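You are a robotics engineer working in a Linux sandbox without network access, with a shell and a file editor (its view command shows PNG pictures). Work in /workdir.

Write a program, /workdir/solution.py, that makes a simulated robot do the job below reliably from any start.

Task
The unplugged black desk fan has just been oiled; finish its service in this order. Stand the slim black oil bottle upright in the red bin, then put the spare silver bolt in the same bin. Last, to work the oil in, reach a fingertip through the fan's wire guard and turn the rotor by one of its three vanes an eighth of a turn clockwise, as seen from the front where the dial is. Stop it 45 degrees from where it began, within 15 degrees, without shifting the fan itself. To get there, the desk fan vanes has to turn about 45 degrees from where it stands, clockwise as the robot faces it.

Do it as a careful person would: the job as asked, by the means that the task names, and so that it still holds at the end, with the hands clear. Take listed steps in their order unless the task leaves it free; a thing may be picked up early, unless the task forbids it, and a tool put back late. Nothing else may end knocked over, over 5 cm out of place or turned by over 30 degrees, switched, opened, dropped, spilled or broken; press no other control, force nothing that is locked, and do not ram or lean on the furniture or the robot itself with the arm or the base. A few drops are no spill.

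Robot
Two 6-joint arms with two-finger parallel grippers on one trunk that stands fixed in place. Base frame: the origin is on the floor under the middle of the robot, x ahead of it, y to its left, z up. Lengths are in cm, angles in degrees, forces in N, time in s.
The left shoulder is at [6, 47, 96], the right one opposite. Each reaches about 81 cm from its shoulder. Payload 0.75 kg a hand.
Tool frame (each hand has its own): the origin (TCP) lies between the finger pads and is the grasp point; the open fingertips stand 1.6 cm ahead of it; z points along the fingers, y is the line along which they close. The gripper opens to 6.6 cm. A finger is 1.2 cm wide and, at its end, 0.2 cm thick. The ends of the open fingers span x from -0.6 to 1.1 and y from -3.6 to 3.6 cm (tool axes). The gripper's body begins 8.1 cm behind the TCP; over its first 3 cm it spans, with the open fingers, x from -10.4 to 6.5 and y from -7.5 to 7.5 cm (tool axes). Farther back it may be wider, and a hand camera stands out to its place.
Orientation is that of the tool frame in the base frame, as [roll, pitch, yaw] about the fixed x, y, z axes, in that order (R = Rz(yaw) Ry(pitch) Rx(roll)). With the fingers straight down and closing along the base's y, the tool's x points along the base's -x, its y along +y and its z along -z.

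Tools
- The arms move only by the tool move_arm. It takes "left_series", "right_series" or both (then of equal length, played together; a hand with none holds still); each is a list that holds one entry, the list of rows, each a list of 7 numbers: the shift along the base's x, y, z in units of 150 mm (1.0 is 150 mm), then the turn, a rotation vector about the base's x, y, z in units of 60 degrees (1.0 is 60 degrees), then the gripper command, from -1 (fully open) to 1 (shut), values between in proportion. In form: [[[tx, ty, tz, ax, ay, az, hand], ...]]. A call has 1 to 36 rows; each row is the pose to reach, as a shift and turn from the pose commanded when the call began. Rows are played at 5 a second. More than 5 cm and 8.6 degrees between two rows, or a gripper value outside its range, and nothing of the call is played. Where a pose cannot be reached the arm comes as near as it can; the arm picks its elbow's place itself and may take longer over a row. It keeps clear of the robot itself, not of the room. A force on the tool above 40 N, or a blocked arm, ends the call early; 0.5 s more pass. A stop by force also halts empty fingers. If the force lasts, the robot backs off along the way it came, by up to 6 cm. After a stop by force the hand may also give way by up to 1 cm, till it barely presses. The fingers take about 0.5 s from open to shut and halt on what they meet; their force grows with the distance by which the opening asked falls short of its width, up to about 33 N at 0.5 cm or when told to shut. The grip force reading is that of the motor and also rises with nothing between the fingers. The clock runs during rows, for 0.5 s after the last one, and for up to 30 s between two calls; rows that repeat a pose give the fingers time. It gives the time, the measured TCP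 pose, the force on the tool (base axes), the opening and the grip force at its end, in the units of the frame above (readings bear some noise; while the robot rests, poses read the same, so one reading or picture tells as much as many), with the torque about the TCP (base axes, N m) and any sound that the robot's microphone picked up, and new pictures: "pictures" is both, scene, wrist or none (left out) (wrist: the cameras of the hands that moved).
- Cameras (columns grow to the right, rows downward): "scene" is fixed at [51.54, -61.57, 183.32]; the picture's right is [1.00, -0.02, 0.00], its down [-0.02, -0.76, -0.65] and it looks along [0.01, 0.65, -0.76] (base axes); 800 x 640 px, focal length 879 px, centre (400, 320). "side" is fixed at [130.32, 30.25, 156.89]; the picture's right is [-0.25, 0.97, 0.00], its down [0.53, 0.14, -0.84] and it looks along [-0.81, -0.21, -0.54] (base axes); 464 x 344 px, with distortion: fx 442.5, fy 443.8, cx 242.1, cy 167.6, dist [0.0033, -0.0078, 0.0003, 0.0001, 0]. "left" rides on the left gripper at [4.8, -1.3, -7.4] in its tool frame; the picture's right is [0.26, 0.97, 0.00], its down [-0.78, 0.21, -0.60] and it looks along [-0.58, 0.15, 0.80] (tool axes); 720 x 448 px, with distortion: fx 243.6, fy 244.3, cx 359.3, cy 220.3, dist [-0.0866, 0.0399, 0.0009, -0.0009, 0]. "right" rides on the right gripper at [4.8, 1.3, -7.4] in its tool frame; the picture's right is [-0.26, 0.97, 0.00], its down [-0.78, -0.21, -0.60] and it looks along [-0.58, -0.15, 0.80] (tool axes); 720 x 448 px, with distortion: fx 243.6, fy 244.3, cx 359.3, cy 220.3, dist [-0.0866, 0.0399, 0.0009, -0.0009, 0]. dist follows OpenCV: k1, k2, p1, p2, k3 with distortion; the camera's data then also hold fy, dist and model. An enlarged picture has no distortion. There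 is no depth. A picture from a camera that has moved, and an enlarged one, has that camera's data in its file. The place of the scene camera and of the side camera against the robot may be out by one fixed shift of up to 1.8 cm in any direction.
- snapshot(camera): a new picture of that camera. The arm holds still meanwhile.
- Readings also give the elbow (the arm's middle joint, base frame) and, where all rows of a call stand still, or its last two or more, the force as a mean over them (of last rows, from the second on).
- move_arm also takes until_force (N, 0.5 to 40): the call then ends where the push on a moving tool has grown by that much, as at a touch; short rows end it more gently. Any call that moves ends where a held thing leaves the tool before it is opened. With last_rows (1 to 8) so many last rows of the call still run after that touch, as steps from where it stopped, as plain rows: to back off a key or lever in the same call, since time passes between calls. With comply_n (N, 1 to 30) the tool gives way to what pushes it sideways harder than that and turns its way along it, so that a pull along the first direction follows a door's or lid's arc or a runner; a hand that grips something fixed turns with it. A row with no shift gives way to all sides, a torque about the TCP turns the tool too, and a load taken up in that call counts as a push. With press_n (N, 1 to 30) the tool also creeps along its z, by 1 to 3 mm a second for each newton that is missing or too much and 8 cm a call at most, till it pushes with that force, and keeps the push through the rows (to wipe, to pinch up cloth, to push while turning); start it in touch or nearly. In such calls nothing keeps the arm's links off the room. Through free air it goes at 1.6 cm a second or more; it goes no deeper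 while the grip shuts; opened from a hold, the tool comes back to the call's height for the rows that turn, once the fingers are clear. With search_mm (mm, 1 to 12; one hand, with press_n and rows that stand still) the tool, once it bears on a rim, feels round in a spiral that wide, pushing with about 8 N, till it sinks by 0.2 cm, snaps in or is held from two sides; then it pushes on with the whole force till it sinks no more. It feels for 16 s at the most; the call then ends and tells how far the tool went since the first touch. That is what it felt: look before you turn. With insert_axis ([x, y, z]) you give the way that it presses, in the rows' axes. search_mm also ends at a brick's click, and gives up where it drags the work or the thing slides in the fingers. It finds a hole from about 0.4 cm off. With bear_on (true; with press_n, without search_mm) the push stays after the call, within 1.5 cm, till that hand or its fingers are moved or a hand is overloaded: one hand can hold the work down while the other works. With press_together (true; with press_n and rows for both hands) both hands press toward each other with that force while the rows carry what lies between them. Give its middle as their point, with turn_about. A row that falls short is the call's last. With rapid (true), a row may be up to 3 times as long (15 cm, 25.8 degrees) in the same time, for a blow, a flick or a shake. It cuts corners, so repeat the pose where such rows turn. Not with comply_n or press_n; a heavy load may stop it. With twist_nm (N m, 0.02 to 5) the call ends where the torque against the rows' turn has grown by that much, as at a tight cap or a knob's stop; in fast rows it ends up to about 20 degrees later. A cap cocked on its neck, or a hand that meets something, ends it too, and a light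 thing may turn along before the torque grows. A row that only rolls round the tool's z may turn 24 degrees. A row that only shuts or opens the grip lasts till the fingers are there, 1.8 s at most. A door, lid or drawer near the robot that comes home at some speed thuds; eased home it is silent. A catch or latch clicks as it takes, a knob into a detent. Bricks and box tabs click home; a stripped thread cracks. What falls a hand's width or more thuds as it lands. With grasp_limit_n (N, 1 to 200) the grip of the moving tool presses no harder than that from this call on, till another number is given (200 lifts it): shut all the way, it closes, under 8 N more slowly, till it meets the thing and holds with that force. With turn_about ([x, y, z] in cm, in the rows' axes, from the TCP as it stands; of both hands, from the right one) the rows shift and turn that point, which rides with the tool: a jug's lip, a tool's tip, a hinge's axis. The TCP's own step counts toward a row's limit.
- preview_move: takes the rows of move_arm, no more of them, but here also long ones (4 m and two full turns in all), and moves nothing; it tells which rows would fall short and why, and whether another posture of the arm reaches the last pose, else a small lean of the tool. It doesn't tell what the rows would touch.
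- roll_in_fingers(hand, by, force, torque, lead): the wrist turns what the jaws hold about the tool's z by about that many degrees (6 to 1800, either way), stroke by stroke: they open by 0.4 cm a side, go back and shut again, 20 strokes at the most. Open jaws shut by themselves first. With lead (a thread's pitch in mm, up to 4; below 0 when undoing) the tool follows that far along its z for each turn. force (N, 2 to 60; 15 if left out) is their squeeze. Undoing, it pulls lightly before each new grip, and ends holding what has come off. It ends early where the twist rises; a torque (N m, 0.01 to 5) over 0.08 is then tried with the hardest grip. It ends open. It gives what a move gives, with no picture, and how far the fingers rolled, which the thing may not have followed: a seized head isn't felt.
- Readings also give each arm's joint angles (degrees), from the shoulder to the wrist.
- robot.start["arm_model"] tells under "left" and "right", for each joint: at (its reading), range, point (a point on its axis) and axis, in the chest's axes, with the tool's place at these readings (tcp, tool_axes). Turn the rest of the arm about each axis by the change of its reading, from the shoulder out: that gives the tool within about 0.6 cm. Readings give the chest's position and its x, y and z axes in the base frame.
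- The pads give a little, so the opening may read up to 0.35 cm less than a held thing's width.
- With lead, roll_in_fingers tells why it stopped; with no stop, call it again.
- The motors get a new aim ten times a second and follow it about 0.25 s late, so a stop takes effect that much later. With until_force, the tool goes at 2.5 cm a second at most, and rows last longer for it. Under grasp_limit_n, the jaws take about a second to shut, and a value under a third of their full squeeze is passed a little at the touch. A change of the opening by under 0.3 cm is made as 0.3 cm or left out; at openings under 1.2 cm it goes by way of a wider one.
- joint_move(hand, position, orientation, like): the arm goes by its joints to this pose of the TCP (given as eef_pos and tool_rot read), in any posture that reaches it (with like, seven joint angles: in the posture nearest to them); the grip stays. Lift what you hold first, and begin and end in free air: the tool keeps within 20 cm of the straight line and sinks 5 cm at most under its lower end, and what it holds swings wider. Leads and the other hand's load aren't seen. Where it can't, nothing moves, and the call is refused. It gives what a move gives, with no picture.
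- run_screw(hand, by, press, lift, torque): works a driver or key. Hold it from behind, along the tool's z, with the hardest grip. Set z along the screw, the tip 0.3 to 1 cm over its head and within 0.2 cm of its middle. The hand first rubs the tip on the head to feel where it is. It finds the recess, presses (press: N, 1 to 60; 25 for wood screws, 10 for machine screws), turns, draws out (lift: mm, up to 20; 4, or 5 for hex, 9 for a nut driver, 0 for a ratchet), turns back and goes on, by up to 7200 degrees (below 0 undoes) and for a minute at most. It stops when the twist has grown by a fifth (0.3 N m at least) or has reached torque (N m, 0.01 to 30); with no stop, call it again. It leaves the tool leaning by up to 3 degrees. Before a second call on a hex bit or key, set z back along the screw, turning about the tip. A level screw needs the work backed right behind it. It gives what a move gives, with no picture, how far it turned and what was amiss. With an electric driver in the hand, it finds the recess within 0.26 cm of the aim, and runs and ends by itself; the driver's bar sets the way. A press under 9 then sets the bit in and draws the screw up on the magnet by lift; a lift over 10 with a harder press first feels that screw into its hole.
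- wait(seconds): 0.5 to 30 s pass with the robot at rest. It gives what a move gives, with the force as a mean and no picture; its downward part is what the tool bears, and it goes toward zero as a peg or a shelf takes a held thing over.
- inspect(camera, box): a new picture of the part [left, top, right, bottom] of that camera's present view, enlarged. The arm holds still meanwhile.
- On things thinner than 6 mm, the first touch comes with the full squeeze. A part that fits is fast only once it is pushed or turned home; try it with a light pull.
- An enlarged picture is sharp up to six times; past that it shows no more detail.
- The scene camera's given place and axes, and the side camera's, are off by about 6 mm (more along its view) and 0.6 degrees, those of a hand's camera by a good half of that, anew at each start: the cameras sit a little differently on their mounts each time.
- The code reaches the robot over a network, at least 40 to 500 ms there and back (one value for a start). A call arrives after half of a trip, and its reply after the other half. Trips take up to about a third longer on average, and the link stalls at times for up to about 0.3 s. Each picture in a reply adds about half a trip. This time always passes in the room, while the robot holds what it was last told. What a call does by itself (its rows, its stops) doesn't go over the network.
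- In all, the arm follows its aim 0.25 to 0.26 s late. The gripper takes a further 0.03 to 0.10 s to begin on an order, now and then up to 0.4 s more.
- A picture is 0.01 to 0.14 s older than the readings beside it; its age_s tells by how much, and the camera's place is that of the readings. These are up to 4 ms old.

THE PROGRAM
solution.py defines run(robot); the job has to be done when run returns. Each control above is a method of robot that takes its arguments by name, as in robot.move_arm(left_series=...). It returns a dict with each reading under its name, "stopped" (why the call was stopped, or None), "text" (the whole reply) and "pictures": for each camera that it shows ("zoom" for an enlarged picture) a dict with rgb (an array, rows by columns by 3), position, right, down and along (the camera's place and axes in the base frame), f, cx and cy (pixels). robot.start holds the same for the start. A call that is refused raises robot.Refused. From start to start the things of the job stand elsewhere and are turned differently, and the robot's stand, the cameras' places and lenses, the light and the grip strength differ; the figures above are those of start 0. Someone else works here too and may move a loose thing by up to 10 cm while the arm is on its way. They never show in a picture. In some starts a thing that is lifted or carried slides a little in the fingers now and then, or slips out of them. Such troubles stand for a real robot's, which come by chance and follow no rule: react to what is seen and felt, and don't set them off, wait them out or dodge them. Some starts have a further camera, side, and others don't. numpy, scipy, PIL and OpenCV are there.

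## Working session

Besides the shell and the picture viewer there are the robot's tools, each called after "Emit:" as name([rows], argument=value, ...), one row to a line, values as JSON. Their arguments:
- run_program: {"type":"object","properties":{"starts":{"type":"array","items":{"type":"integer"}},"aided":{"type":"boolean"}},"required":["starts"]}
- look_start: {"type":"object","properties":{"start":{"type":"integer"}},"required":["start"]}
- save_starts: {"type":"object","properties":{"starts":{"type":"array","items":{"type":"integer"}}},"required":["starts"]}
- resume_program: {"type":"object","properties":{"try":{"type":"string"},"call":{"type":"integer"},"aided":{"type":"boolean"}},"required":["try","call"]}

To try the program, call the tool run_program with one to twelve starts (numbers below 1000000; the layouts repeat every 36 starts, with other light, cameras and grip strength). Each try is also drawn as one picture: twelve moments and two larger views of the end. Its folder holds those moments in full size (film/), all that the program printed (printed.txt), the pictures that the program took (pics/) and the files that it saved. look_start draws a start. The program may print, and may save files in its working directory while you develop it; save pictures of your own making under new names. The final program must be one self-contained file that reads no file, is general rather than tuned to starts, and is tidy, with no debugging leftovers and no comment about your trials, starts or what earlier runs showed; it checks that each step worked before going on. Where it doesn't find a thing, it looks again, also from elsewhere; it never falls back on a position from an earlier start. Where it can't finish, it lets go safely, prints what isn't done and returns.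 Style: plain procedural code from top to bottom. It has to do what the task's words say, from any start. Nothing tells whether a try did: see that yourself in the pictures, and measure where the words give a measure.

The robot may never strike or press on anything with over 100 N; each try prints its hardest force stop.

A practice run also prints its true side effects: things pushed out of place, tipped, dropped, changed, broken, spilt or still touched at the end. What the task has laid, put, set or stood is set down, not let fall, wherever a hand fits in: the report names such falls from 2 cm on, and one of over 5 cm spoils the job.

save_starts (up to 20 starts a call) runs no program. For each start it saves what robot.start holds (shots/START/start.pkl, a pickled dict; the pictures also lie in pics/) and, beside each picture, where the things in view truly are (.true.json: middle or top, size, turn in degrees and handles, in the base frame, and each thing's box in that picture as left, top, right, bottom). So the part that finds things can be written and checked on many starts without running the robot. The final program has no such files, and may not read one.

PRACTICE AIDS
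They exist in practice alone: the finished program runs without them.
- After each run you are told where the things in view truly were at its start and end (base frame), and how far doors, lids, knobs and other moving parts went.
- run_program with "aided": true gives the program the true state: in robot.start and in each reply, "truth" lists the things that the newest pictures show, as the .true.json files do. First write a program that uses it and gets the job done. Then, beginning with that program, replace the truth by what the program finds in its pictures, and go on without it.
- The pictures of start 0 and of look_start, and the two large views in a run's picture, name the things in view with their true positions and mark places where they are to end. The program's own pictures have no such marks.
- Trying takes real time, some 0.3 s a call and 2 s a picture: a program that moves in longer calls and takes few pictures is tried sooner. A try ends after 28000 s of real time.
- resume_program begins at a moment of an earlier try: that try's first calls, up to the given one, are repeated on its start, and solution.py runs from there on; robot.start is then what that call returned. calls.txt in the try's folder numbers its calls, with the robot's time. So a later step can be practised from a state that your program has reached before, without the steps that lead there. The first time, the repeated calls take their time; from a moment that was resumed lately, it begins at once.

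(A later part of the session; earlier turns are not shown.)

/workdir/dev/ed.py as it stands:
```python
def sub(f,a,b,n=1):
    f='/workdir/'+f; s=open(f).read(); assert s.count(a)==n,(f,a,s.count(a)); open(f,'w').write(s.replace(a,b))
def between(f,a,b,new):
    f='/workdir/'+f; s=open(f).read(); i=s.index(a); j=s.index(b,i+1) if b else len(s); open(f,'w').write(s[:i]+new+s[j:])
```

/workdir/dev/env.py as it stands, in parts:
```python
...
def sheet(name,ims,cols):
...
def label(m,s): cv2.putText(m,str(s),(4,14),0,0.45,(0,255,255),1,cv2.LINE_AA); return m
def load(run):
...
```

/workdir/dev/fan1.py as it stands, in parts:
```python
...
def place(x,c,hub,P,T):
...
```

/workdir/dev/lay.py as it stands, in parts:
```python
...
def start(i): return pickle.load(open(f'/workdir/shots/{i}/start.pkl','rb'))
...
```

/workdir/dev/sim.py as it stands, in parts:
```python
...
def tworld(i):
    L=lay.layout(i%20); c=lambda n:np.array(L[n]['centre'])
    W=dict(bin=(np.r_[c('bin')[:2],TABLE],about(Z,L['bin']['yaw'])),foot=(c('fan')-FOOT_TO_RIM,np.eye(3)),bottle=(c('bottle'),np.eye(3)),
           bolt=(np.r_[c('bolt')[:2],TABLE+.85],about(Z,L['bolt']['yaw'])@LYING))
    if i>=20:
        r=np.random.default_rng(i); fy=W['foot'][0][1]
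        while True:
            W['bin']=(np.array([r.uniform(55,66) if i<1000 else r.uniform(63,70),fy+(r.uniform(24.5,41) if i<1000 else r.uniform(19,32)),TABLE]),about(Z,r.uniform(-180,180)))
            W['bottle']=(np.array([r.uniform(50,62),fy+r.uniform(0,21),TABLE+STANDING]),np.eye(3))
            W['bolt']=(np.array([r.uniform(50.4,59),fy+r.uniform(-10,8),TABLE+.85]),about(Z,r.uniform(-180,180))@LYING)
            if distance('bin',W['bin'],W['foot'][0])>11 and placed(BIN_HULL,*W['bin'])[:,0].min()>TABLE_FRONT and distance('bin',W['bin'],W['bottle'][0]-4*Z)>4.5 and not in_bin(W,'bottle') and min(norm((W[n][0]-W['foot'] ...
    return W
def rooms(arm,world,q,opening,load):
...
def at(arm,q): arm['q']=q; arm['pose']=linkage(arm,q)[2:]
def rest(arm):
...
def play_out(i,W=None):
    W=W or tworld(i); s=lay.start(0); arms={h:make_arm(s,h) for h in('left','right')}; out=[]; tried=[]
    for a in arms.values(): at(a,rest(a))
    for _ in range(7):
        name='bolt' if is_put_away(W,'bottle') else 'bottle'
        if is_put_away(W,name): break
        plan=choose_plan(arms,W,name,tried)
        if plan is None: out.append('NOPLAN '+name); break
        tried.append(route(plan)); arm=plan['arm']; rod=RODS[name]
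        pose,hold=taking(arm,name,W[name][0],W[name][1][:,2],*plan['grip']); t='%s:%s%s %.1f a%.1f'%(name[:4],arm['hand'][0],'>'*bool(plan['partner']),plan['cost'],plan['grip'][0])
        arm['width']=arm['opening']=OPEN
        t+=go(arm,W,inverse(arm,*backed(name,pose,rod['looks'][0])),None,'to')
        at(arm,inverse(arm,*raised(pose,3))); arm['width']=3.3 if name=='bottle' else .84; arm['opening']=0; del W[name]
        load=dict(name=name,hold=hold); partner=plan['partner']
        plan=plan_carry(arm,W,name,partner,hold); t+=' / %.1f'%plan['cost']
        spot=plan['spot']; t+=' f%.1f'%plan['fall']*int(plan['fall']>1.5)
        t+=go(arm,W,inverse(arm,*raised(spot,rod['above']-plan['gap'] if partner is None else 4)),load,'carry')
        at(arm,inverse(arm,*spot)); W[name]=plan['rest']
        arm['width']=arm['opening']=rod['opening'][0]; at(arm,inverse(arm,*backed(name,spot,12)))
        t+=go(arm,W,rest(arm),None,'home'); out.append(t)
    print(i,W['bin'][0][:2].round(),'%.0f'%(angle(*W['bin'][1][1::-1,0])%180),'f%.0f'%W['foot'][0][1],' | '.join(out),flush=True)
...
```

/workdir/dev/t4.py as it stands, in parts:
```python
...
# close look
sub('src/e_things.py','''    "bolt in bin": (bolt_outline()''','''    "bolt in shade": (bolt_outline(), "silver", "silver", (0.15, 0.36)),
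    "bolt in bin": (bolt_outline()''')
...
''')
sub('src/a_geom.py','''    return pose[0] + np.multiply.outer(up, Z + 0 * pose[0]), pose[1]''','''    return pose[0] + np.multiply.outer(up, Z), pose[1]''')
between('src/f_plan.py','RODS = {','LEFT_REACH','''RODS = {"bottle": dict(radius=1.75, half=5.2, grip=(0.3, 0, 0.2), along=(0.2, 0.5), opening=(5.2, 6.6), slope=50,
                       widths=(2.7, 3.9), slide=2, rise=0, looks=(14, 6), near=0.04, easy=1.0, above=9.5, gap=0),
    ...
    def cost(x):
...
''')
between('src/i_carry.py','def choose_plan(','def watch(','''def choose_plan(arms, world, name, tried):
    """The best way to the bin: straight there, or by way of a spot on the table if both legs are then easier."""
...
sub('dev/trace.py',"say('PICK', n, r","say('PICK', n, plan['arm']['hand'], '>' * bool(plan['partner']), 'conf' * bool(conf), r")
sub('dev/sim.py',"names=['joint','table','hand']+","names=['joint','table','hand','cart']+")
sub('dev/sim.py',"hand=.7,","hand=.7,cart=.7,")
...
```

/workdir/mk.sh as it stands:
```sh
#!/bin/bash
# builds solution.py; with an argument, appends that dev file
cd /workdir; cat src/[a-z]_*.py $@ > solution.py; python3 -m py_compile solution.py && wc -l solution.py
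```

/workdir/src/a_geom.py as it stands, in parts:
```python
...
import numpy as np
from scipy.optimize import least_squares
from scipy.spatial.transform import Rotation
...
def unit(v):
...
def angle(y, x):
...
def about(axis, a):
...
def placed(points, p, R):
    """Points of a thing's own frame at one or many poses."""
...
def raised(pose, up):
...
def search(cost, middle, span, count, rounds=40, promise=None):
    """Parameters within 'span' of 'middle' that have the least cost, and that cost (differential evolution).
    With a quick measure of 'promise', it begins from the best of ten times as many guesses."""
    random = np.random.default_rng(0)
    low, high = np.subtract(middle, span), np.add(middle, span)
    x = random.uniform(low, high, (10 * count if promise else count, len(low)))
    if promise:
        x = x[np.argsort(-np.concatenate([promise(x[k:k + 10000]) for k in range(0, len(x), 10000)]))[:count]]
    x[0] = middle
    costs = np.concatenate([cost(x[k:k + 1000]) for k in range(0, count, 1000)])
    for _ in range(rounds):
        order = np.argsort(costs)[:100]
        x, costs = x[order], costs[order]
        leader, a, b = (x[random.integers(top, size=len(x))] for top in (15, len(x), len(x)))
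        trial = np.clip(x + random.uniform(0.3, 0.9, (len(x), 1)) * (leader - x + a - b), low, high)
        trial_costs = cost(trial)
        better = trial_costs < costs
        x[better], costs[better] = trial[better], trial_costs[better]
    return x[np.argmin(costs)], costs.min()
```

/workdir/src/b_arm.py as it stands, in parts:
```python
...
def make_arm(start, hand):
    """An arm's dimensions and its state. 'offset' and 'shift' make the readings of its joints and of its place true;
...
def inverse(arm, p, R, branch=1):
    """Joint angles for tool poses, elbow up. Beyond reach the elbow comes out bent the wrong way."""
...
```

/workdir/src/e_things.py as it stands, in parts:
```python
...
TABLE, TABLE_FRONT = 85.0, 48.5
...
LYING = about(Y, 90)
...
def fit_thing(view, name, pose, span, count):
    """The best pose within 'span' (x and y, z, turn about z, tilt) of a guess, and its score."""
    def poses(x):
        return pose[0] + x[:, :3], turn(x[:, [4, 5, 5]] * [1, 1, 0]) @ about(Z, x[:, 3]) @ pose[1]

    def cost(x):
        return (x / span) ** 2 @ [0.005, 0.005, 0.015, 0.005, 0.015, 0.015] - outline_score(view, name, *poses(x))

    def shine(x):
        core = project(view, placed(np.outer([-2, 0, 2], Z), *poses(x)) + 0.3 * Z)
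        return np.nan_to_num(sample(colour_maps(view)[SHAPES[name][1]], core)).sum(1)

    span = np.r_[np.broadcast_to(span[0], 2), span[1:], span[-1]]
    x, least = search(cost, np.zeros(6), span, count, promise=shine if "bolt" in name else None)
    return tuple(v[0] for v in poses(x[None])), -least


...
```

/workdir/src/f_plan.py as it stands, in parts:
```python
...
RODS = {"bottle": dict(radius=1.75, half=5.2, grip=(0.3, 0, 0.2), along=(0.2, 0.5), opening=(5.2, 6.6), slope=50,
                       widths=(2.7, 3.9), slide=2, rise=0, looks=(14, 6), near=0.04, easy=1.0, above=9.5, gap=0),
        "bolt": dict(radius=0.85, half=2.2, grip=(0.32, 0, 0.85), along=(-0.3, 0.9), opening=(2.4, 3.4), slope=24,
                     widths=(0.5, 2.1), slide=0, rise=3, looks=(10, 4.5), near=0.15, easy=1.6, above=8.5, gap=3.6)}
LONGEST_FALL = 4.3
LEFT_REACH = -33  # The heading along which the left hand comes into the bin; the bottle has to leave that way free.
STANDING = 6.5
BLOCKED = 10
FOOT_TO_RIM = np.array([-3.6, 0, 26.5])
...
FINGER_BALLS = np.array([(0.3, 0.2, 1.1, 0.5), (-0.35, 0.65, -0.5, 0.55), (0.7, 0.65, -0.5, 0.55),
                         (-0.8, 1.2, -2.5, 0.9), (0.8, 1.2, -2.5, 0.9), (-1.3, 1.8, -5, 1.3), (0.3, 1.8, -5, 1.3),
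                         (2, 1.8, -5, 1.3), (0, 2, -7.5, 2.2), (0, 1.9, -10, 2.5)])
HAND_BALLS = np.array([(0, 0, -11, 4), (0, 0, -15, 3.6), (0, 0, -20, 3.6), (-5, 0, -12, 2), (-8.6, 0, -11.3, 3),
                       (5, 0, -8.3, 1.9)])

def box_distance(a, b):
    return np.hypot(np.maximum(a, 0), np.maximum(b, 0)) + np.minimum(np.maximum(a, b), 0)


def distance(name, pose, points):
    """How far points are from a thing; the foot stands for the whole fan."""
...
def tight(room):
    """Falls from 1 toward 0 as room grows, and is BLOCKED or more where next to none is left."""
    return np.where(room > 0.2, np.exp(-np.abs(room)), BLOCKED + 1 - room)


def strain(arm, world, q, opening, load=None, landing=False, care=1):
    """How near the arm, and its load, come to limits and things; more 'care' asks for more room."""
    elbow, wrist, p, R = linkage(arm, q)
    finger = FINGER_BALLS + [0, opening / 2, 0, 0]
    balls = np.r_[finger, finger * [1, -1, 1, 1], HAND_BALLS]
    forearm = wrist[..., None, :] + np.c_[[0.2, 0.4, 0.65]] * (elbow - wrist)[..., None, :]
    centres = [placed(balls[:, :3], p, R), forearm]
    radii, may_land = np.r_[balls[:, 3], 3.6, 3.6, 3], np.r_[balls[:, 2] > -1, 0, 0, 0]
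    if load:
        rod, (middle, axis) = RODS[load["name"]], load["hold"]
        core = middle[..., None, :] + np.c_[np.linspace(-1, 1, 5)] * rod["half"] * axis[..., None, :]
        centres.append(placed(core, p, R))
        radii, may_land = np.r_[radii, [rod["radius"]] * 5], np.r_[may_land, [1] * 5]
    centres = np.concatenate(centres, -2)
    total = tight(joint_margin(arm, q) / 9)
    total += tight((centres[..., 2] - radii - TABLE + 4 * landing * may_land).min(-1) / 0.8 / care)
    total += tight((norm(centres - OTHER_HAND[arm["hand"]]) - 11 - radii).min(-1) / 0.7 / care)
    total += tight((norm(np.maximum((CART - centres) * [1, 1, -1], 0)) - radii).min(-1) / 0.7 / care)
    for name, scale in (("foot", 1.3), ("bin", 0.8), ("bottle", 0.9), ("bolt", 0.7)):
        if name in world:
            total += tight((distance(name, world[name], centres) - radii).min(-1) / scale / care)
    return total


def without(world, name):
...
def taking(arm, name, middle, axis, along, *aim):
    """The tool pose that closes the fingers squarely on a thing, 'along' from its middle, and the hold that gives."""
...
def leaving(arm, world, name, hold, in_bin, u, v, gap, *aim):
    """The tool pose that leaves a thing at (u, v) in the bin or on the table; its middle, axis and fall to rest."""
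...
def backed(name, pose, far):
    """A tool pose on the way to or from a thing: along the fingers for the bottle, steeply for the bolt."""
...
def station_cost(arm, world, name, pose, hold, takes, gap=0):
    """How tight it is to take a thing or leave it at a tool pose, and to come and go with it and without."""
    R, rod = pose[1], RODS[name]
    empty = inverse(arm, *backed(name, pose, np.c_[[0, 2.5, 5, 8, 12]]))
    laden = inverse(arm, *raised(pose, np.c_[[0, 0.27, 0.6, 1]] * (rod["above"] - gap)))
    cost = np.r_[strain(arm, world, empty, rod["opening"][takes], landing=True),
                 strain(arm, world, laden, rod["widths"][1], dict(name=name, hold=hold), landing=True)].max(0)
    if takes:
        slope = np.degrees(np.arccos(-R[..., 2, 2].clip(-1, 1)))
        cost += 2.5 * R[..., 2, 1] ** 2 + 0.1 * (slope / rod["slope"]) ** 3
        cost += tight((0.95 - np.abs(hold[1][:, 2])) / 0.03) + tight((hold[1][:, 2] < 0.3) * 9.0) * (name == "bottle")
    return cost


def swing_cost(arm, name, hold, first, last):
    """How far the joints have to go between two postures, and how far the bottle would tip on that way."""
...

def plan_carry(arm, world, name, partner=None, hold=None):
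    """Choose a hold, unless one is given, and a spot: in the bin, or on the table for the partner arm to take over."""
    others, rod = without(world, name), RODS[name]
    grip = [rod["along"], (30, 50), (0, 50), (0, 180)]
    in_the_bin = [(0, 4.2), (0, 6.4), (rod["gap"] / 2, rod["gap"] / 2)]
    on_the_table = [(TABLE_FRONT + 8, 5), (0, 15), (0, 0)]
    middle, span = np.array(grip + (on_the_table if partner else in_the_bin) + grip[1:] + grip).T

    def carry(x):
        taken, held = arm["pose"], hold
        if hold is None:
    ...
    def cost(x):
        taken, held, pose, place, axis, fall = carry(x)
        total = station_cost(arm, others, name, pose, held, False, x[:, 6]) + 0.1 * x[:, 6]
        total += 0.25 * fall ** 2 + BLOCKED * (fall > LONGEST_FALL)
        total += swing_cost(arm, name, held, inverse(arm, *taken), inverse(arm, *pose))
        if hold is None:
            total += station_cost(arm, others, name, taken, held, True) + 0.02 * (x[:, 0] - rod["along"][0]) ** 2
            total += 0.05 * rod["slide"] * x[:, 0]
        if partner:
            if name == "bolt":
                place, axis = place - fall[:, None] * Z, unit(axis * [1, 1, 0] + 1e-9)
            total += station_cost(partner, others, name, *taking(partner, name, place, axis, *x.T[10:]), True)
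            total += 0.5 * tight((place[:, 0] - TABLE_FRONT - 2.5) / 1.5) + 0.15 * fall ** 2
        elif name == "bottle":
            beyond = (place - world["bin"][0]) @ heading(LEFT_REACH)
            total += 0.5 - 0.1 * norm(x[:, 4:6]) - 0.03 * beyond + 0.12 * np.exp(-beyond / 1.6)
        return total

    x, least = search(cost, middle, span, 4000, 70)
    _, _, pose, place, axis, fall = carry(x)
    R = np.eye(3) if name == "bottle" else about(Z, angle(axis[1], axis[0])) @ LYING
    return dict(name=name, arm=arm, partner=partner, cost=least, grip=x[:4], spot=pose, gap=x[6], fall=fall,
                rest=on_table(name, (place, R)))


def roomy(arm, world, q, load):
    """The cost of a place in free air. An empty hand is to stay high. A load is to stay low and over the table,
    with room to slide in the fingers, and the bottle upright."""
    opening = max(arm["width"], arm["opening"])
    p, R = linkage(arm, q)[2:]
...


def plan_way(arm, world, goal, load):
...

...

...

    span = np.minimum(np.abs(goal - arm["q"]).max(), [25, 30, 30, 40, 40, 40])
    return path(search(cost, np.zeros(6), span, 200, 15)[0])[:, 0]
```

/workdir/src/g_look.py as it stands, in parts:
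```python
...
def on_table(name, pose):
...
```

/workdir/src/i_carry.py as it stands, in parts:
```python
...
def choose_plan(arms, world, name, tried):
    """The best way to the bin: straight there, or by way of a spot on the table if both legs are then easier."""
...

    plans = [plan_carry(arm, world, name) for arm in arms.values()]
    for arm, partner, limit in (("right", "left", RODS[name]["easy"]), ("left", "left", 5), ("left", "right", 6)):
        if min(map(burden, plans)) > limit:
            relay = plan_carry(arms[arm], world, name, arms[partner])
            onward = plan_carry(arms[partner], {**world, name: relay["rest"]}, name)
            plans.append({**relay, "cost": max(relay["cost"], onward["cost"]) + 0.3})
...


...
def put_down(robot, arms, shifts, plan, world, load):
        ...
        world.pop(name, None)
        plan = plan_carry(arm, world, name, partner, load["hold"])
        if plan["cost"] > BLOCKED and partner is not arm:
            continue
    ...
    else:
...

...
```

```bash
cd /workdir/dev; cat > s22.py <<'EOF'
from sim import *
s=lay.start(0); arms={h:make_arm(s,h) for h in('left','right')}
for a in arms.values(): at(a,rest(a))
def fmt(r): return ' '.join('%s %.1f'%kv for kv in r.items() if kv[1]<(12 if kv[0]=='joint' else 1.5) and kv[0]!='table')
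def explain(arm,W,name):
    pl=plan_carry(arm,W,name); rod=RODS[name]; O=without(W,name)
    pose,hold=taking(arm,name,W[name][0],W[name][1][:,2],*pl['grip']); spot=pl['spot']
    H=(hold[0][None],hold[1][None]); d=lambda p:(p[0][None],p[1][None])
    print(' ',name,arm['hand'],'%.2f'%pl['cost'],'along %.1f'%pl['grip'][0],'at',(pl['rest'][0]-W['bin'][0])[:2].round(1),'gap %.1f fall %.1f slope %.0f'%(pl['gap'],pl['fall'],np.degrees(np.arccos(-spot[1][2,2]))),
      'take %.2f leave %.2f'%(station_cost(arm,O,name,d(pose),H,True)[0],station_cost(arm,O,name,d(spot),H,False,pl['gap'])[0]),'|',
      ' | '.join([fmt(rooms(arm,O,inverse(arm,*backed(name,spot,f)),rod['opening'][0],None)) for f in (0,5,12)]+[fmt(rooms(arm,O,inverse(arm,*raised(spot,f)),rod['widths'][1],dict(name=name,hold=hold))) for f in (0,rod['above']-pl['gap'])]),flush=True)
    return pl
def w21(b,yaw=93): return dict(bin=(np.array([*b,TABLE]),about(Z,yaw)),foot=(np.array([69.3,-20,111.5])-FOOT_TO_RIM,np.eye(3)),bottle=(np.array([52,10,91.5]),np.eye(3)),bolt=(np.array([57.2,-22.4,85.85]),about(Z,-15)@LYING))
if __name__=='__main__':
    for W in [tworld(i) for i in (13,14,1003,1008)]+[w21((67.2,7.1)),w21((67.4,1.2))]:
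        print(W['bin'][0][:2],angle(*W['bin'][1][1::-1,0]))
        pl=choose_plan(arms,W,'bottle',[]); print('  bottle',pl['arm']['hand'],bool(pl['partner']),'%.2f'%pl['cost'],(pl['rest'][0]-W['bin'][0])[:2].round(1))
        W['bolt']=(np.array([51.5,8,85.85]),about(Z,-40)@LYING)
        explain(arms['left'],without(W,'bottle'),'bolt')
        if not pl['partner']: explain(arms['left'],{**W,'bottle':pl['rest']},'bolt')
EOF
timeout 570 python3 s22.py
```

```text
[61.1  4.6] -78.0
  bottle right False 0.96 [-3.7 -3.5]
  bolt left 13.87 along -0.2 at [-0.   0.4] gap 1.1 fall 1.6 slope 38 take 12.14 leave 0.97 | bin 0.3 |  | joint 6.9 | bin 0.3 | joint 3.7
  bolt left 14.77 along -1.1 at [-3.5  2.2] gap 0.0 fall 1.9 slope 33 take 12.88 leave 0.88 | bin 0.3 |  | joint 9.2 | bin 0.3 | joint 7.2
[66.  9.] -87.0
  bottle left False 0.98 [4.1 3. ]
  bolt left 1.84 along -1.2 at [-1.2 -1.2] gap 0.0 fall 1.9 slope 47 take 0.21 leave 0.58 | bin 0.8 |  |  | bin 0.8 | joint 5.0
  bolt left 1.91 along -1.2 at [-2.6 -1.9] gap 0.0 fall 2.0 slope 43 take 0.19 leave 0.62 | bin 0.7 |  | joint 11.2 | bin 0.7 | joint 4.7
[69.79  3.19] -101.86749523235792
  bottle left False 1.95 [-3.8 -2. ]
  bolt left 11.84 along -0.8 at [-5.5  3.5] gap 0.0 fall 0.1 slope 45 take 0.15 leave 11.67 | bin -0.1 | bin -0.4 |  | bin -0.2 | joint 10.7
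  bolt left 12.09 along -1.1 at [-5.2  5.3] gap 0.0 fall 0.6 slope 41 take 0.15 leave 11.84 | bin -0.5 | bin -0.6 |  | bin -0.5 | joint 10.3
[64.89  3.84] -111.97065365989305
  bottle right False 1.48 [-0.8 -3. ]
  bolt left 11.79 along -1.0 at [-4.8  3.8] gap 0.0 fall 0.1 slope 41 take 0.16 leave 11.61 | bin -0.2 | bin -0.4 |  | bin -0.3 | 
  bolt left 11.79 along -0.9 at [-4.6  4.4] gap 0.0 fall 0.2 slope 41 take 0.16 leave 11.61 | bin -0.2 | bin -0.4 |  | bin -0.3 | 
[67.2  7.1] 92.99999999999999
  bottle left False 1.21 [-2.2 -1.2]
  bolt left 5.44 along -0.8 at [-2.3 -0.6] gap 2.8 fall 3.4 slope 44 take 1.21 leave 1.02 | bin 0.2 |  | joint 9.1 | bin 0.2 | joint 7.0
  bolt left 4.06 along -1.2 at [-5.2  2.5] gap 0.4 fall 2.6 slope 39 take 1.10 leave 1.01 | bin 0.2 |  | joint 11.7 | bin 0.3 bottle 1.5 | joint 8.6
[67.4  1.2] 92.99999999999999
  bottle right False 1.54 [-3. -3.]
  bolt left 11.84 along -0.8 at [-6.2  1.6] gap 0.0 fall 0.2 slope 47 take 0.15 leave 11.67 | bin -0.1 | bin -0.5 |  | bin -0.2 | 
  bolt left 6.56 along -0.8 at [-5.1  2.7] gap 1.8 fall 4.1 slope 46 take 1.04 leave 1.02 | bin 0.2 |  | joint 7.7 | bin 0.3 | joint 4.1
```

```bash
cd /workdir/dev; python3 - <<'EOF'
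from ed import *
sub('src/f_plan.py','BLOCKED + 1 - room)','BLOCKED + 20 * (0.2 - room))')
sub('src/f_plan.py','0.25 * fall ** 2 + BLOCKED * (fall > LONGEST_FALL)','0.25 * fall ** 2 + tight(4 * (LONGEST_FALL - fall))')
sub('src/f_plan.py','tight((hold[1][:, 2] < 0.3) * 9.0) * (name == "bottle")','BLOCKED * (hold[1][:, 2] > 0.3) * (name == "bottle")')
sub('src/f_plan.py','LONGEST_FALL = 4.3','LONGEST_FALL = 4.5')
EOF
sed -i 's/np.array(\[51.5,8,85.85\])/np.array([52.5,W["bin"][0][1]+(12 if W["bin"][0][0]<63 else 2),85.85])/' s22.py; time timeout 570 python3 s22.py
```

```text
[61.1  4.6] -78.0
  bottle right False 0.96 [-3.8 -3.5]
  bolt left 1.74 along -1.2 at [0.2 1.1] gap 0.0 fall 1.8 slope 46 take 0.07 leave 0.71 | bin 0.6 |  | joint 8.0 | bin 0.6 | joint 4.1
  bolt left 2.09 along 0.4 at [-0.8  1.4] gap 0.7 fall 1.5 slope 39 take 0.11 leave 1.32 | bin 0.3 bottle 0.8 | bottle 1.2 | joint 10.9 | bin 0.2 bottle 0.8 | joint 7.5 bottle 1.1
[66.  9.] -87.0
  bottle left False 0.92 [3.8 2.7]
  bolt left 2.48 along 0.5 at [-3.3 -2.7] gap 1.4 fall 2.1 slope 47 take 0.24 leave 0.98 | bin 0.2 |  |  | bin 0.2 | joint 9.6
  bolt left 1.71 along -1.2 at [-2.2 -2.4] gap 0.0 fall 1.9 slope 45 take 0.14 leave 0.57 | bin 0.8 |  |  | bin 0.8 | joint 5.6
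[69.79  3.19] -101.86749523235792
  bottle right False 2.03 [-3.8 -2.1]
  bolt left 4.02 along -1.2 at [-3.8  1.8] gap 0.9 fall 3.1 slope 52 take 0.24 leave 1.07 | joint 11.5 bin 0.2 |  | joint 10.6 | joint 11.5 bin 0.2 | joint 2.1
  bolt left 4.31 along -1.2 at [-4.3  2.7] gap 0.9 fall 3.2 slope 49 take 0.32 leave 1.24 | bin 0.2 |  | joint 10.3 | bin 0.2 | joint 3.3
[64.89  3.84] -111.97065365989305
  bottle right False 1.51 [-1.5 -2.7]
  bolt left 2.34 along -1.2 at [-2.9  3. ] gap 0.0 fall 2.0 slope 42 take 0.36 leave 0.78 | bin 0.4 |  | joint 10.3 | bin 0.4 | joint 4.9
  bolt left 2.42 along -1.2 at [-3.  3.] gap 0.0 fall 2.0 slope 40 take 0.37 leave 0.88 | bin 0.4 |  | joint 7.7 | bin 0.4 | joint 2.3
[67.2  7.1] 92.99999999999999
  bottle left False 1.21 [-2.2 -1.2]
  bolt left 2.59 along -1.2 at [-2.8  0.1] gap 0.0 fall 2.2 slope 45 take 0.19 leave 1.01 | bin 0.2 | joint 11.5 | joint 8.9 | bin 0.2 | joint 3.6
  bolt left 4.35 along -1.1 at [-5.5  1.3] gap 1.1 fall 3.2 slope 37 take 0.30 leave 1.26 | bin 0.3 bottle 1.1 |  | joint 4.8 | bin 0.3 bottle 0.8 | joint 3.7 bottle 1.2
[67.4  1.2] 92.99999999999999
  bottle right False 1.54 [-3. -3.]
  bolt left 4.72 along -1.2 at [-3.8  1.2] gap 0.9 fall 3.2 slope 54 take 1.00 leave 0.92 | bin 0.3 |  |  | bin 0.3 | joint 6.6
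  bolt left 4.07 along -1.2 at [-4.9  2.3] gap 0.4 fall 2.7 slope 48 take 0.99 leave 1.05 | bin 0.2 |  | joint 11.4 | bin 0.2 | joint 4.2
real	1m9.092s
user	1m6.222s
sys	0m3.036s
```

```bash
cd /workdir/dev; cat > s23.py <<'EOF'
from s22 import *
G=strain.__globals__
def mk(keep,top,seed,fl=.3,fh=.9,cr=1):
    def search(cost, middle, span, count, rounds=40, promise=None):
        random = np.random.default_rng(seed); rounds=R[0]
        low, high = np.subtract(middle, span), np.add(middle, span)
        x = random.uniform(low, high, (count, len(low))); x[0] = middle
        costs = np.concatenate([cost(x[k:k + 1000]) for k in range(0, count, 1000)])
        for _ in range(rounds):
            order = np.argsort(costs)[:keep]
            x, costs = x[order], costs[order]
            leader, a, b = (x[random.integers(t, size=len(x))] for t in (top, len(x), len(x)))
            trial = np.clip(x + random.uniform(fl, fh, (len(x), 1)) * (leader - x + a - b), low, high)
            tc = cost(trial); better = tc < costs
            x[better], costs[better] = trial[better], tc[better]
        return x[np.argmin(costs)], costs.min()
    return search
R=[70]
Ws=[]
for W in [tworld(i) for i in (14,1003)]+[w21((67.2,7.1)),w21((67.4,1.2))]:
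    W['bolt']=(np.array([52.5,W["bin"][0][1]+2,85.85]),about(Z,-40)@LYING); Ws.append(without(W,'bottle'))
for keep,top,r in eval(sys.argv[1]):
    R[0]=r; t=time.time(); o=[]
    for W in Ws:
        c=[]
        for seed in range(5):
            G['search']=mk(keep,top,seed); c.append(plan_carry(arms['left'],W,'bolt')['cost'])
        o.append(' '.join('%.1f'%v for v in sorted(c)))
    print(keep,top,r,'%.1fs'%((time.time()-t)/20),' | '.join(o),flush=True)
EOF
export OMP_NUM_THREADS=1 OPENBLAS_NUM_THREADS=1; (timeout 560 python3 s23.py "[(100,15,70),(100,15,160),(100,40,160)]" > /tmp/s0.txt 2>&1 &  timeout 560 python3 s23.py "[(250,15,100),(250,50,140)]" > /tmp/s1.txt 2>&1; wait); cat /tmp/s0.txt /tmp/s1.txt
```

```text
100 15 70 2.0s 1.7 1.8 2.0 2.3 2.5 | 3.9 4.0 4.0 4.7 5.6 | 2.3 2.6 2.9 2.9 3.0 | 3.6 3.8 4.0 4.3 4.7
100 15 160 3.3s 1.7 1.7 1.7 1.8 1.9 | 3.6 3.7 3.8 3.8 4.3 | 2.1 2.2 2.4 2.4 2.6 | 3.5 3.5 3.7 3.8 4.0
100 40 160 3.4s 1.5 1.7 1.7 1.7 1.7 | 3.6 3.7 3.9 3.9 3.9 | 2.1 2.2 2.4 2.5 3.1 | 3.5 3.8 4.0 4.0 4.2
250 15 100 4.7s 1.7 1.7 1.7 1.7 2.0 | 3.6 3.6 3.7 3.7 3.8 | 2.1 2.1 2.1 2.1 2.2 | 3.5 3.5 3.9 3.9 4.0
250 50 140 5.9s 1.7 1.7 1.7 1.7 1.7 | 3.6 3.8 3.9 3.9 3.9 | 2.1 2.1 2.1 2.1 2.2 | 3.5 3.5 3.5 3.5 3.9
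```

```bash
cd /workdir/dev; cat > t5.py <<'EOF'
from ed import *
sub('src/a_geom.py','rounds=40, promise=None)','rounds=40, keep=100, promise=None)')
sub('src/a_geom.py','np.argsort(costs)[:100]','np.argsort(costs)[:keep]')
sub('src/f_plan.py','search(cost, middle, span, 4000, 70)','search(cost, middle, span, 4000, 100, 250)')
sub('src/f_plan.py','''LEFT_REACH = -33  # The heading along which the left hand comes into the bin; the bottle has to leave that way free.
''','')
sub('src/f_plan.py','''def box_distance(''','''def hand_balls(opening):
    finger = FINGER_BALLS + [0, opening / 2, 0, 0]
    return np.r_[finger, finger * [1, -1, 1, 1], HAND_BALLS]


def box_distance(''')
sub('src/f_plan.py','''    finger = FINGER_BALLS + [0, opening / 2, 0, 0]
    balls = np.r_[finger, finger * [1, -1, 1, 1], HAND_BALLS]
''','''    balls = hand_balls(opening)
''')
sub('src/f_plan.py','("bottle", 0.9)','("bottle", 1.1)')
sub('src/f_plan.py','''def plan_carry(arm, world, name, partner=None, hold=None):
    """Choose a hold, unless one is given, and a spot: in the bin, or on the table for the partner arm to take over."""
''','''def plan_carry(arm, world, name, partner=None, hold=None, reserved=None):
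    """Choose a hold, unless one is given, and a spot: in the bin, or on the table for the partner arm to take over.
    A spot in the bin keeps away from the hand's pose that is 'reserved' for the next thing."""
''')
between('src/f_plan.py','''        elif name == "bottle":
            beyond''','''        return total''','''        elif reserved:
            balls = hand_balls(RODS["bolt"]["opening"][0])
            room = distance(name, (place[:, None], np.eye(3)), placed(balls[:, :3], *reserved)) - balls[:, 3]
            total += 1.5 / (1 + np.exp(room.min(1) / 1.2))
''')
sub('src/f_plan.py','''def roomy(''','''def reserve(arms, world, name):
    """While the bottle is being placed, the pose in which the left hand will later leave the bolt in the bin."""
    if name == "bottle":
        hold = np.array(RODS["bolt"]["grip"]), X
        return plan_carry(arms["left"], without(world, name), "bolt", hold=hold)["spot"]


def roomy(''')
sub('src/i_carry.py','''    plans = [plan_carry(arm, world, name) for arm in arms.values()]
''','''    reserved = reserve(arms, world, name)
    plans = [plan_carry(arm, world, name, reserved=reserved) for arm in arms.values()]
''')
sub('src/i_carry.py','''name: relay["rest"]}, name)''','''name: relay["rest"]}, name, reserved=reserved)''')
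sub('src/i_carry.py','''partner, load["hold"])
''','''partner, load["hold"], None if partner else reserve(arms, world, name))
''')
sub('dev/sim.py',"plan_carry(arm,W,name,partner,hold)","plan_carry(arm,W,name,partner,hold,None if partner else reserve(arms,W,name))")
sub('dev/sim.py',"        at(arm,inverse(arm,*spot)); W[name]=plan['rest']","""        if partner is None and name=='bolt': t+=' b%.1f'%rooms(arm,W,inverse(arm,*spot),2.4,load)['bottle']
        if partner is None and name=='bottle': t+=' @%.0f,%.0f'%tuple((plan['rest'][0]-W['bin'][0])[:2])
        at(arm,inverse(arm,*spot)); W[name]=plan['rest']""")
sub('dev/sim.py',"    if i>=20:\n","""    if 20<=i<30:
        fy,bo,bi,bl={20:(-20,(53.4,-8.4),(63.8,6.1,142),(59.5,-25.3,88)),21:(-20,(56.7,-4.7),(67.2,7.1,93),(57.2,-22.4,-15)),22:(-20,(54,-5),(58.2,19.8,107),(57.3,-25.6,114)),23:(-15,(55.3,-.1),(56.1,16.4,-34),(55.8,-17.2,-154)),24:(-20,(51.6,-14.8),(55.7,5.2,78),(50,-25.1,179)),25:(-20,(52.6,-2.7),(61.2,10.9,155),(57.2,-11.2,-152)),26:(-25,(55,-10.5),(54.7,4.9,143),(57,-17.8,4)),27:(-20,(53.8,-10.4),(61.5,17.9,8),(52.6,-19.3,-44)),28:(-20,(55.7,-5.1),(61.2,20.4,-131),(54.6,-28.7,-42)),29:(-25,(53.2,-13.3),(55.3,3.4,-6),(50.7,-21.8,-1))}[i]
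        return dict(bin=(np.r_[bi[:2],TABLE],about(Z,bi[2])),foot=(np.array([69.3,fy,111.5])-FOOT_TO_RIM,np.eye(3)),bottle=(np.r_[bo,91.5],np.eye(3)),bolt=(np.r_[bl[:2],85.85],about(Z,bl[2])@LYING))
    if i>=20:
""")
EOF
python3 t5.py; cd ..; ./mk.sh; cd dev; export OMP_NUM_THREADS=1 OPENBLAS_NUM_THREADS=1; (python3 sim.py 0 22 > /tmp/s0.txt 2>&1 &  (python3 sim.py 22 30; python3 sim.py 1000 1013) > /tmp/s1.txt 2>&1; wait); cat /tmp/s0.txt /tmp/s1.txt
```

```text
1324 solution.py
Still running in the background as job /tmp/bash_jobs.1000/e200dfff91fc (pid 9729).
```

```bash
cat /tmp/s0.txt /tmp/s1.txt
```

```text
0 [66. 21.] 120 f-15 bott:l 1.5 a0.7 / 0.9 @6,0 | bolt:r> 1.8 a0.6 / 0.8 | bolt:l 1.1 a-0.9 / 0.7 b2.6
1 [55. 13.] 121 f-20 bott:l 1.4 a0.7 / 0.9 @6,0 | bolt:r> 1.8 a-0.9 / 1.2 | bolt:l 1.3 a-1.2 / 0.5 b2.1
2 [61. 18.] 135 f-20 bott:r> 1.5 a-0.3 / 0.4 | bott:l 1.2 a0.7 / 0.7 @6,2 | bolt:r> 1.3 a0.6 / 0.8 | bolt:l 0.9 a0.6 / 0.5 b2.2
3 [57. 13.] 113 f-25 bott:r> 1.8 a-0.3 / 0.5 | bott:l 1.5 a0.7 / 1.1 @6,-1 | bolt:r> 1.5 a-0.8 / 1.2 | bolt:l 1.2 a-1.2 / 0.5 b2.3
4 [61. 10.] 118 f-15 bott:r> 1.5 a-0.3 / 0.5 | bott:l 1.2 a0.7 / 0.8 @6,-0 | bolt:r> 2.2 a0.2 / 1.0 | bolt:l 1.3 a-0.9 / 0.7 b2.7
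5 [58.  6.] 71 f-25 bott:r> 1.6 a-0.3 / 0.6 | bott:l 1.3 a0.7 / 0.8 @5,1 | bolt:r> 2.3 a0.2 / 1.6 | bolt:l 2.0 a0.6 / 0.8 b2.0
6 [60. 16.] 149 f-20 bott:r> 1.7 a-0.3 / 0.4 | bott:l 1.4 a-0.3 / 1.2 @2,-2 | bolt:r> 2.0 a0.6 / 0.9 | bolt:l 1.7 a0.6 / 1.2 [carry 39 bin 1.5] b1.7 [home 44 joint 1.9]
7 [55.  8.] 134 f-20 bott:r 1.5 a0.7 / 1.3 @-2,-6 | bolt:r> 2.1 a-1.1 / 1.6 | bolt:l 1.8 a-1.2 / 0.7 b2.6
8 [60.  5.] 5 f-20 bott:r 1.5 a0.7 / 1.2 @-3,-6 | bolt:r> 2.4 a-0.1 / 1.3 | bolt:l 2.3 a-1.2 / 1.3 [carry 109 joint 1.8 bin 0.7 bottle 1.1] b2.5
9 [56. 16.] 146 f-20 bott:r> 1.4 a-0.3 / 0.4 | bott:l 1.1 a0.7 / 0.7 @5,3 | bolt:r> 1.9 a-0.3 / 1.0 | bolt:l 1.0 a-1.2 / 0.5 b2.2
10 [66. 13.] 101 f-20 bott:r> 1.9 a-0.3 / 0.4 | bott:l 1.6 a0.2 / 1.2 @-2,-2 | bolt:r> 3.6 a-1.2 / 0.8 | bolt:l 3.4 a0.6 / 2.4 f2.0 [carry 162 bottle 1.5] b1.1
11 [66. 19.] 172 f-15 bott:r> 1.6 a-0.3 / 0.4 | bott:l 1.3 a-0.3 / 1.1 @2,-2 | bolt:r> 2.2 a0.6 / 0.8 | bolt:l 1.9 a-1.2 / 1.5 f1.9 b2.0
22 [58. 20.] 107 f-20 bott:l 1.6 a-0.2 / 1.2 @5,0 | bolt:r> 1.4 a0.4 / 0.9 | bolt:l 1.0 a0.6 / 0.6 b1.3
23 [56. 16.] 146 f-15 bott:l 1.1 a0.7 / 0.7 @5,3 | bolt:r> 1.5 a0.6 / 0.9 | bolt:l 1.0 a0.6 / 0.5 b1.9
24 [56.  5.] 78 f-20 bott:r 1.5 a0.1 / 1.3 @-0,-2 | bolt:r> 2.8 a0.2 / 1.9 | bolt:l 2.5 a-1.2 / 1.1 [carry 43 bottle 1.5 high 20] b1.5 [home 44 joint 2.0]
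25 [61. 11.] 155 f-20 bott:l 1.0 a0.7 / 1.1 @-5,-4 | bolt:r> 2.7 a0.6 / 1.1 | bolt:l 1.7 a0.6 / 1.2 [carry 37 bottle 1.1] b1.3
26 [55.  5.] 143 f-25 bott:r 0.8 a-0.3 / 0.7 @-2,-4 | bolt:r> 3.0 a-1.2 / 2.3 | bolt:l 2.7 a-1.2 / 0.9 [carry 65  high 21] b1.7
27 [62. 18.] 8 f-20 bott:r> 1.4 a-0.3 / 0.4 | bott:l 1.1 a0.7 / 1.2 @4,-5 | bolt:r> 1.2 a-1.2 / 0.8 | bolt:l 0.8 a-1.2 / 0.5 b2.3
28 [61. 20.] 49 f-20 bott:r> 1.9 a-0.3 / 0.4 | bott:l 1.6 a-0.3 / 1.4 @2,1 | bolt:r> 1.6 a-1.2 / 0.8 | bolt:l 1.3 a-1.2 / 1.0 [carry 40 bottle 1.4] b1.4
29 [55.  3.] 174 f-25 bott:r 1.1 a0.1 / 1.0 @-2,-5 | bolt:r 3.5 a-1.2 / 3.4 f2.6 [carry 186 joint 1.8 bottle 0.6] b0.8
1000 [67. 12.] 170 f-15 bott:l 1.2 a0.7 / 0.8 @0,-5 | bolt:r> 1.8 a-1.2 / 0.8 | bolt:l 1.5 a-0.6 / 1.1 [carry 39 joint 1.8] b2.1
1001 [66. 11.] 23 f-20 bott:r> 1.8 a-0.3 / 0.4 | bott:l 1.5 a0.6 / 0.8 @-1,-4 | bolt:r> 2.0 a0.6 / 0.9 | bolt:l 2.0 a-1.2 / 1.6 f1.9 b1.9
1002 [66.  4.] 89 f-20 bott:r> 1.7 a-0.3 / 0.5 | bott:l 1.4 a0.5 / 1.3 @-4,2 | bolt:r 4.6 a-1.2 / 4.2 f3.2 [carry 31 bottle 1.0] b0.8
1003 [70.  3.] 78 f-25 bott:l 1.8 a0.7 / 1.2 @-4,-2 | bolt:r> 3.8 a0.6 / 0.8 | bolt:l 3.4 a-1.2 / 3.1 f2.7 [carry 136 joint 1.8] b1.9
1004 [63.  6.] 50 f-15 bott:l 1.8 a0.7 / 1.1 @-0,-3 | bolt:r> 2.6 a-1.2 / 1.0 | bolt:l 2.3 a-1.2 / 1.7 f2.1 [carry 142 bin 1.2] b2.8
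1005 [64.  6.] 103 f-25 bott:r 1.7 a0.7 / 1.3 @-3,-3 | bolt:r> 2.9 a-1.1 / 1.0 | bolt:l 2.7 a-1.2 / 2.2 f2.1 [carry 144 bin 0.7 bottle 1.7] b0.9
```

```bash
kill -- -$(cat /tmp/bash_jobs.1000/e200dfff91fc/pid); cd /workdir/dev; cat > t6.py <<'EOF'
from ed import *
sub('src/a_geom.py','from scipy.optimize','from scipy.interpolate import RegularGridInterpolator\nfrom scipy.optimize')
sub('src/a_geom.py','''"""Parameters within 'span' of 'middle' that have the least cost, and that cost (differential evolution).''','''"""Sets of parameters within 'span' of 'middle', the cheapest first, and their costs (differential evolution).''')
sub('src/a_geom.py','''    return x[np.argmin(costs)], costs.min()''','''    return x[np.argsort(costs)], np.sort(costs)''')
sub('src/e_things.py','''    x, least = search(''','''    x, costs = search(''')
sub('src/e_things.py','''poses(x[None])), -least''','''poses(x[:1])), -costs[0]''')
sub('src/f_plan.py','''200, 15)[0])[:, 0]''','''200, 15)[0][0])[:, 0]''')
between('src/f_plan.py','def plan_carry(','def roomy(','''def leaving_cost(arm, world, name, pose, hold, gap, fall):
    falling = 0.1 * gap + 0.25 * fall ** 2 + tight(4 * (LONGEST_FALL - fall))
    return station_cost(arm, world, name, pose, hold, False, gap) + falling


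def spots_in_bin(name):
    """Middles and spans of u, v and the gap."""
    return [(0, 4.2), (0, 6.4), (RODS[name]["gap"] / 2,) * 2]


def hindrance(arms, world, name):
    """A function of the bottle's spot in the bin: by how much it makes it harder to leave the bolt there afterwards."""
    if name != "bottle":
        return None
    arm, hold, others = arms["left"], (np.array(RODS["bolt"]["grip"]), X), without(without(world, name), "bolt")

    def cost(x):
        pose, _, _, fall = leaving(arm, world, "bolt", hold, True, *x.T)
        return leaving_cost(arm, others, "bolt", pose, hold, x[:, 2], fall)

    x, costs = search(cost, *np.array(spots_in_bin("bolt") + AIMS).T, 20000, 6, 300)
    balls = hand_balls(RODS["bolt"]["opening"][0])
    centres = placed(balls[:, :3], *leaving(arm, world, "bolt", hold, True, *x.T)[0])
    grid = [np.linspace(-span, span, 17) for _, span in spots_in_bin(name)[:2]]
    spots = placed(np.stack(np.meshgrid(*grid, STANDING, indexing="ij"), -1), *world["bin"])
    room = (distance(name, (spots[..., None, :], np.eye(3)), centres) - balls[:, 3]).min(-1)
    extra = (costs + tight(room / 1.5)).min(-1)
    return RegularGridInterpolator(grid, np.minimum(extra - extra.min(), 3))


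def plan_carry(arm, world, name, partner=None, hold=None, hinders=None):
    """Choose a hold, unless one is given, and a spot: in the bin, or on the table for the partner arm to take over."""
    others, rod = without(world, name), RODS[name]
    spots = [(TABLE_FRONT + 8, 5), (0, 15), (0, 0)] if partner else spots_in_bin(name)
    middle, span = np.array([rod["along"]] + AIMS + spots + AIMS + [rod["along"]] + AIMS).T

    def carry(x):
        taken, held = arm["pose"], hold
        if hold is None:
            taken, held = taking(arm, name, world[name][0], world[name][1][:, 2], *x.T[:4])
        return taken, held, *leaving(arm, world, name, held, partner is None, *x.T[4:10])

    def cost(x):
        taken, held, pose, place, axis, fall = carry(x)
        total = leaving_cost(arm, others, name, pose, held, x[:, 6], fall)
        total += swing_cost(arm, name, held, inverse(arm, *taken), inverse(arm, *pose))
        if hold is None:
            total += station_cost(arm, others, name, taken, held, True) + 0.02 * (x[:, 0] - rod["along"][0]) ** 2
            total += 0.05 * rod["slide"] * x[:, 0]
        if partner:
            if name == "bolt":
                place, axis = place - fall[:, None] * Z, unit(axis * [1, 1, 0] + 1e-9)
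            total += station_cost(partner, others, name, *taking(partner, name, place, axis, *x.T[10:]), True)
            total += 0.5 * tight((place[:, 0] - TABLE_FRONT - 2.5) / 1.5) + 0.15 * fall ** 2
        elif hinders:
            total += hinders(x[:, 4:6])
        return total

    (x, *_), costs = search(cost, middle, span, 4000, 100, 250)
    _, _, pose, place, axis, fall = carry(x)
    R = np.eye(3) if name == "bottle" else about(Z, angle(axis[1], axis[0])) @ LYING
    return dict(name=name, arm=arm, partner=partner, cost=costs[0], grip=x[:4], spot=pose, gap=x[6], fall=fall,
                rest=on_table(name, (place, R)))


''')
sub('src/f_plan.py','''LONGEST_FALL = 4.5
''','''AIMS = [(30, 50), (0, 50), (0, 180)]  # Middles and spans of the tool's two leans and of its spin.
LONGEST_FALL = 4.5
''')
sub('src/i_carry.py','reserved = reserve(arms','hinders = hindrance(arms')
sub('src/i_carry.py','reserved=reserved','hinders=hinders',2)
sub('src/i_carry.py','None if partner else reserve(arms, world, name)','hindrance(arms, world, name)')
sub('dev/sim.py','None if partner else reserve(arms,W,name)','hindrance(arms,W,name)')
EOF
python3 t6.py; cat > s24.py <<'EOF'
from s22 import *
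G=strain.__globals__; old=G['search']; ims=[]
for W in [tworld(i) for i in (1,6,10,13,14,21,24,28)]+[w21((67.4,1.2)),tworld(1003)]:
    row=[]
    for r in (0,6,14):
        got=[]
        def s2(cost,m,s,c,rounds,keep):
            x,cs=old(cost,m,s,c,r,keep); got.append(cs[[0,20,100,299]]); return x[:300],cs[:300]
        G['search']=s2; t=time.time(); h=hindrance(arms,W,'bottle'); G['search']=old
        yy,xx=np.mgrid[8:-8:160j,-8:8:160j]; uv=(np.dstack([xx,yy,0*xx])@W['bin'][1])[...,:2]; ins=(np.abs(uv)<[4.2,6.4]).all(-1)
        v=np.where(ins,h(np.clip(uv,[-4.2,-6.4],[4.2,6.4])),0); m=cv2.applyColorMap((np.sqrt(v/3)*255).astype(np.uint8),cv2.COLORMAP_JET)*ins[...,None].astype(np.uint8)
        row.append(label(m,'%.0f,%.0f '%tuple(W['bin'][0][:2])+'%.1f %.1f'%tuple(got[0][[0,2]])))
    ims.append(np.vstack(row)); print('%.1f'%(time.time()-t),end=' ')
sheet('a',ims,10)
EOF
python3 s24.py
```

```text
2.8 2.6 2.6 2.9 2.9 2.3 2.7 2.6 2.9 2.8 
```

View /workdir/v/a.png

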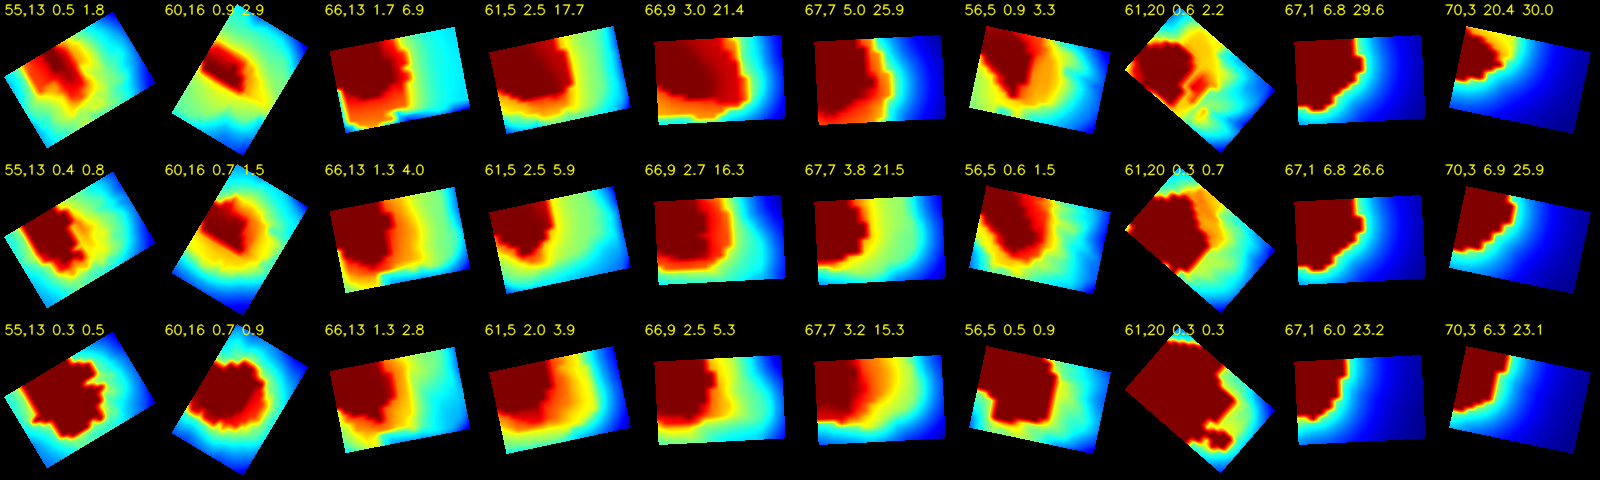

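```bash
cd /workdir; ./mk.sh; cd dev; export OMP_NUM_THREADS=1 OPENBLAS_NUM_THREADS=1; (python3 sim.py 0 20 > /tmp/s0.txt 2>&1 &  (python3 sim.py 20 30; python3 sim.py 1000 1010) > /tmp/s1.txt 2>&1; wait); cat /tmp/s0.txt /tmp/s1.txt
```

```text
1343 solution.py
Still running in the background as job /tmp/bash_jobs.1000/188823057687 (pid 10113).
```

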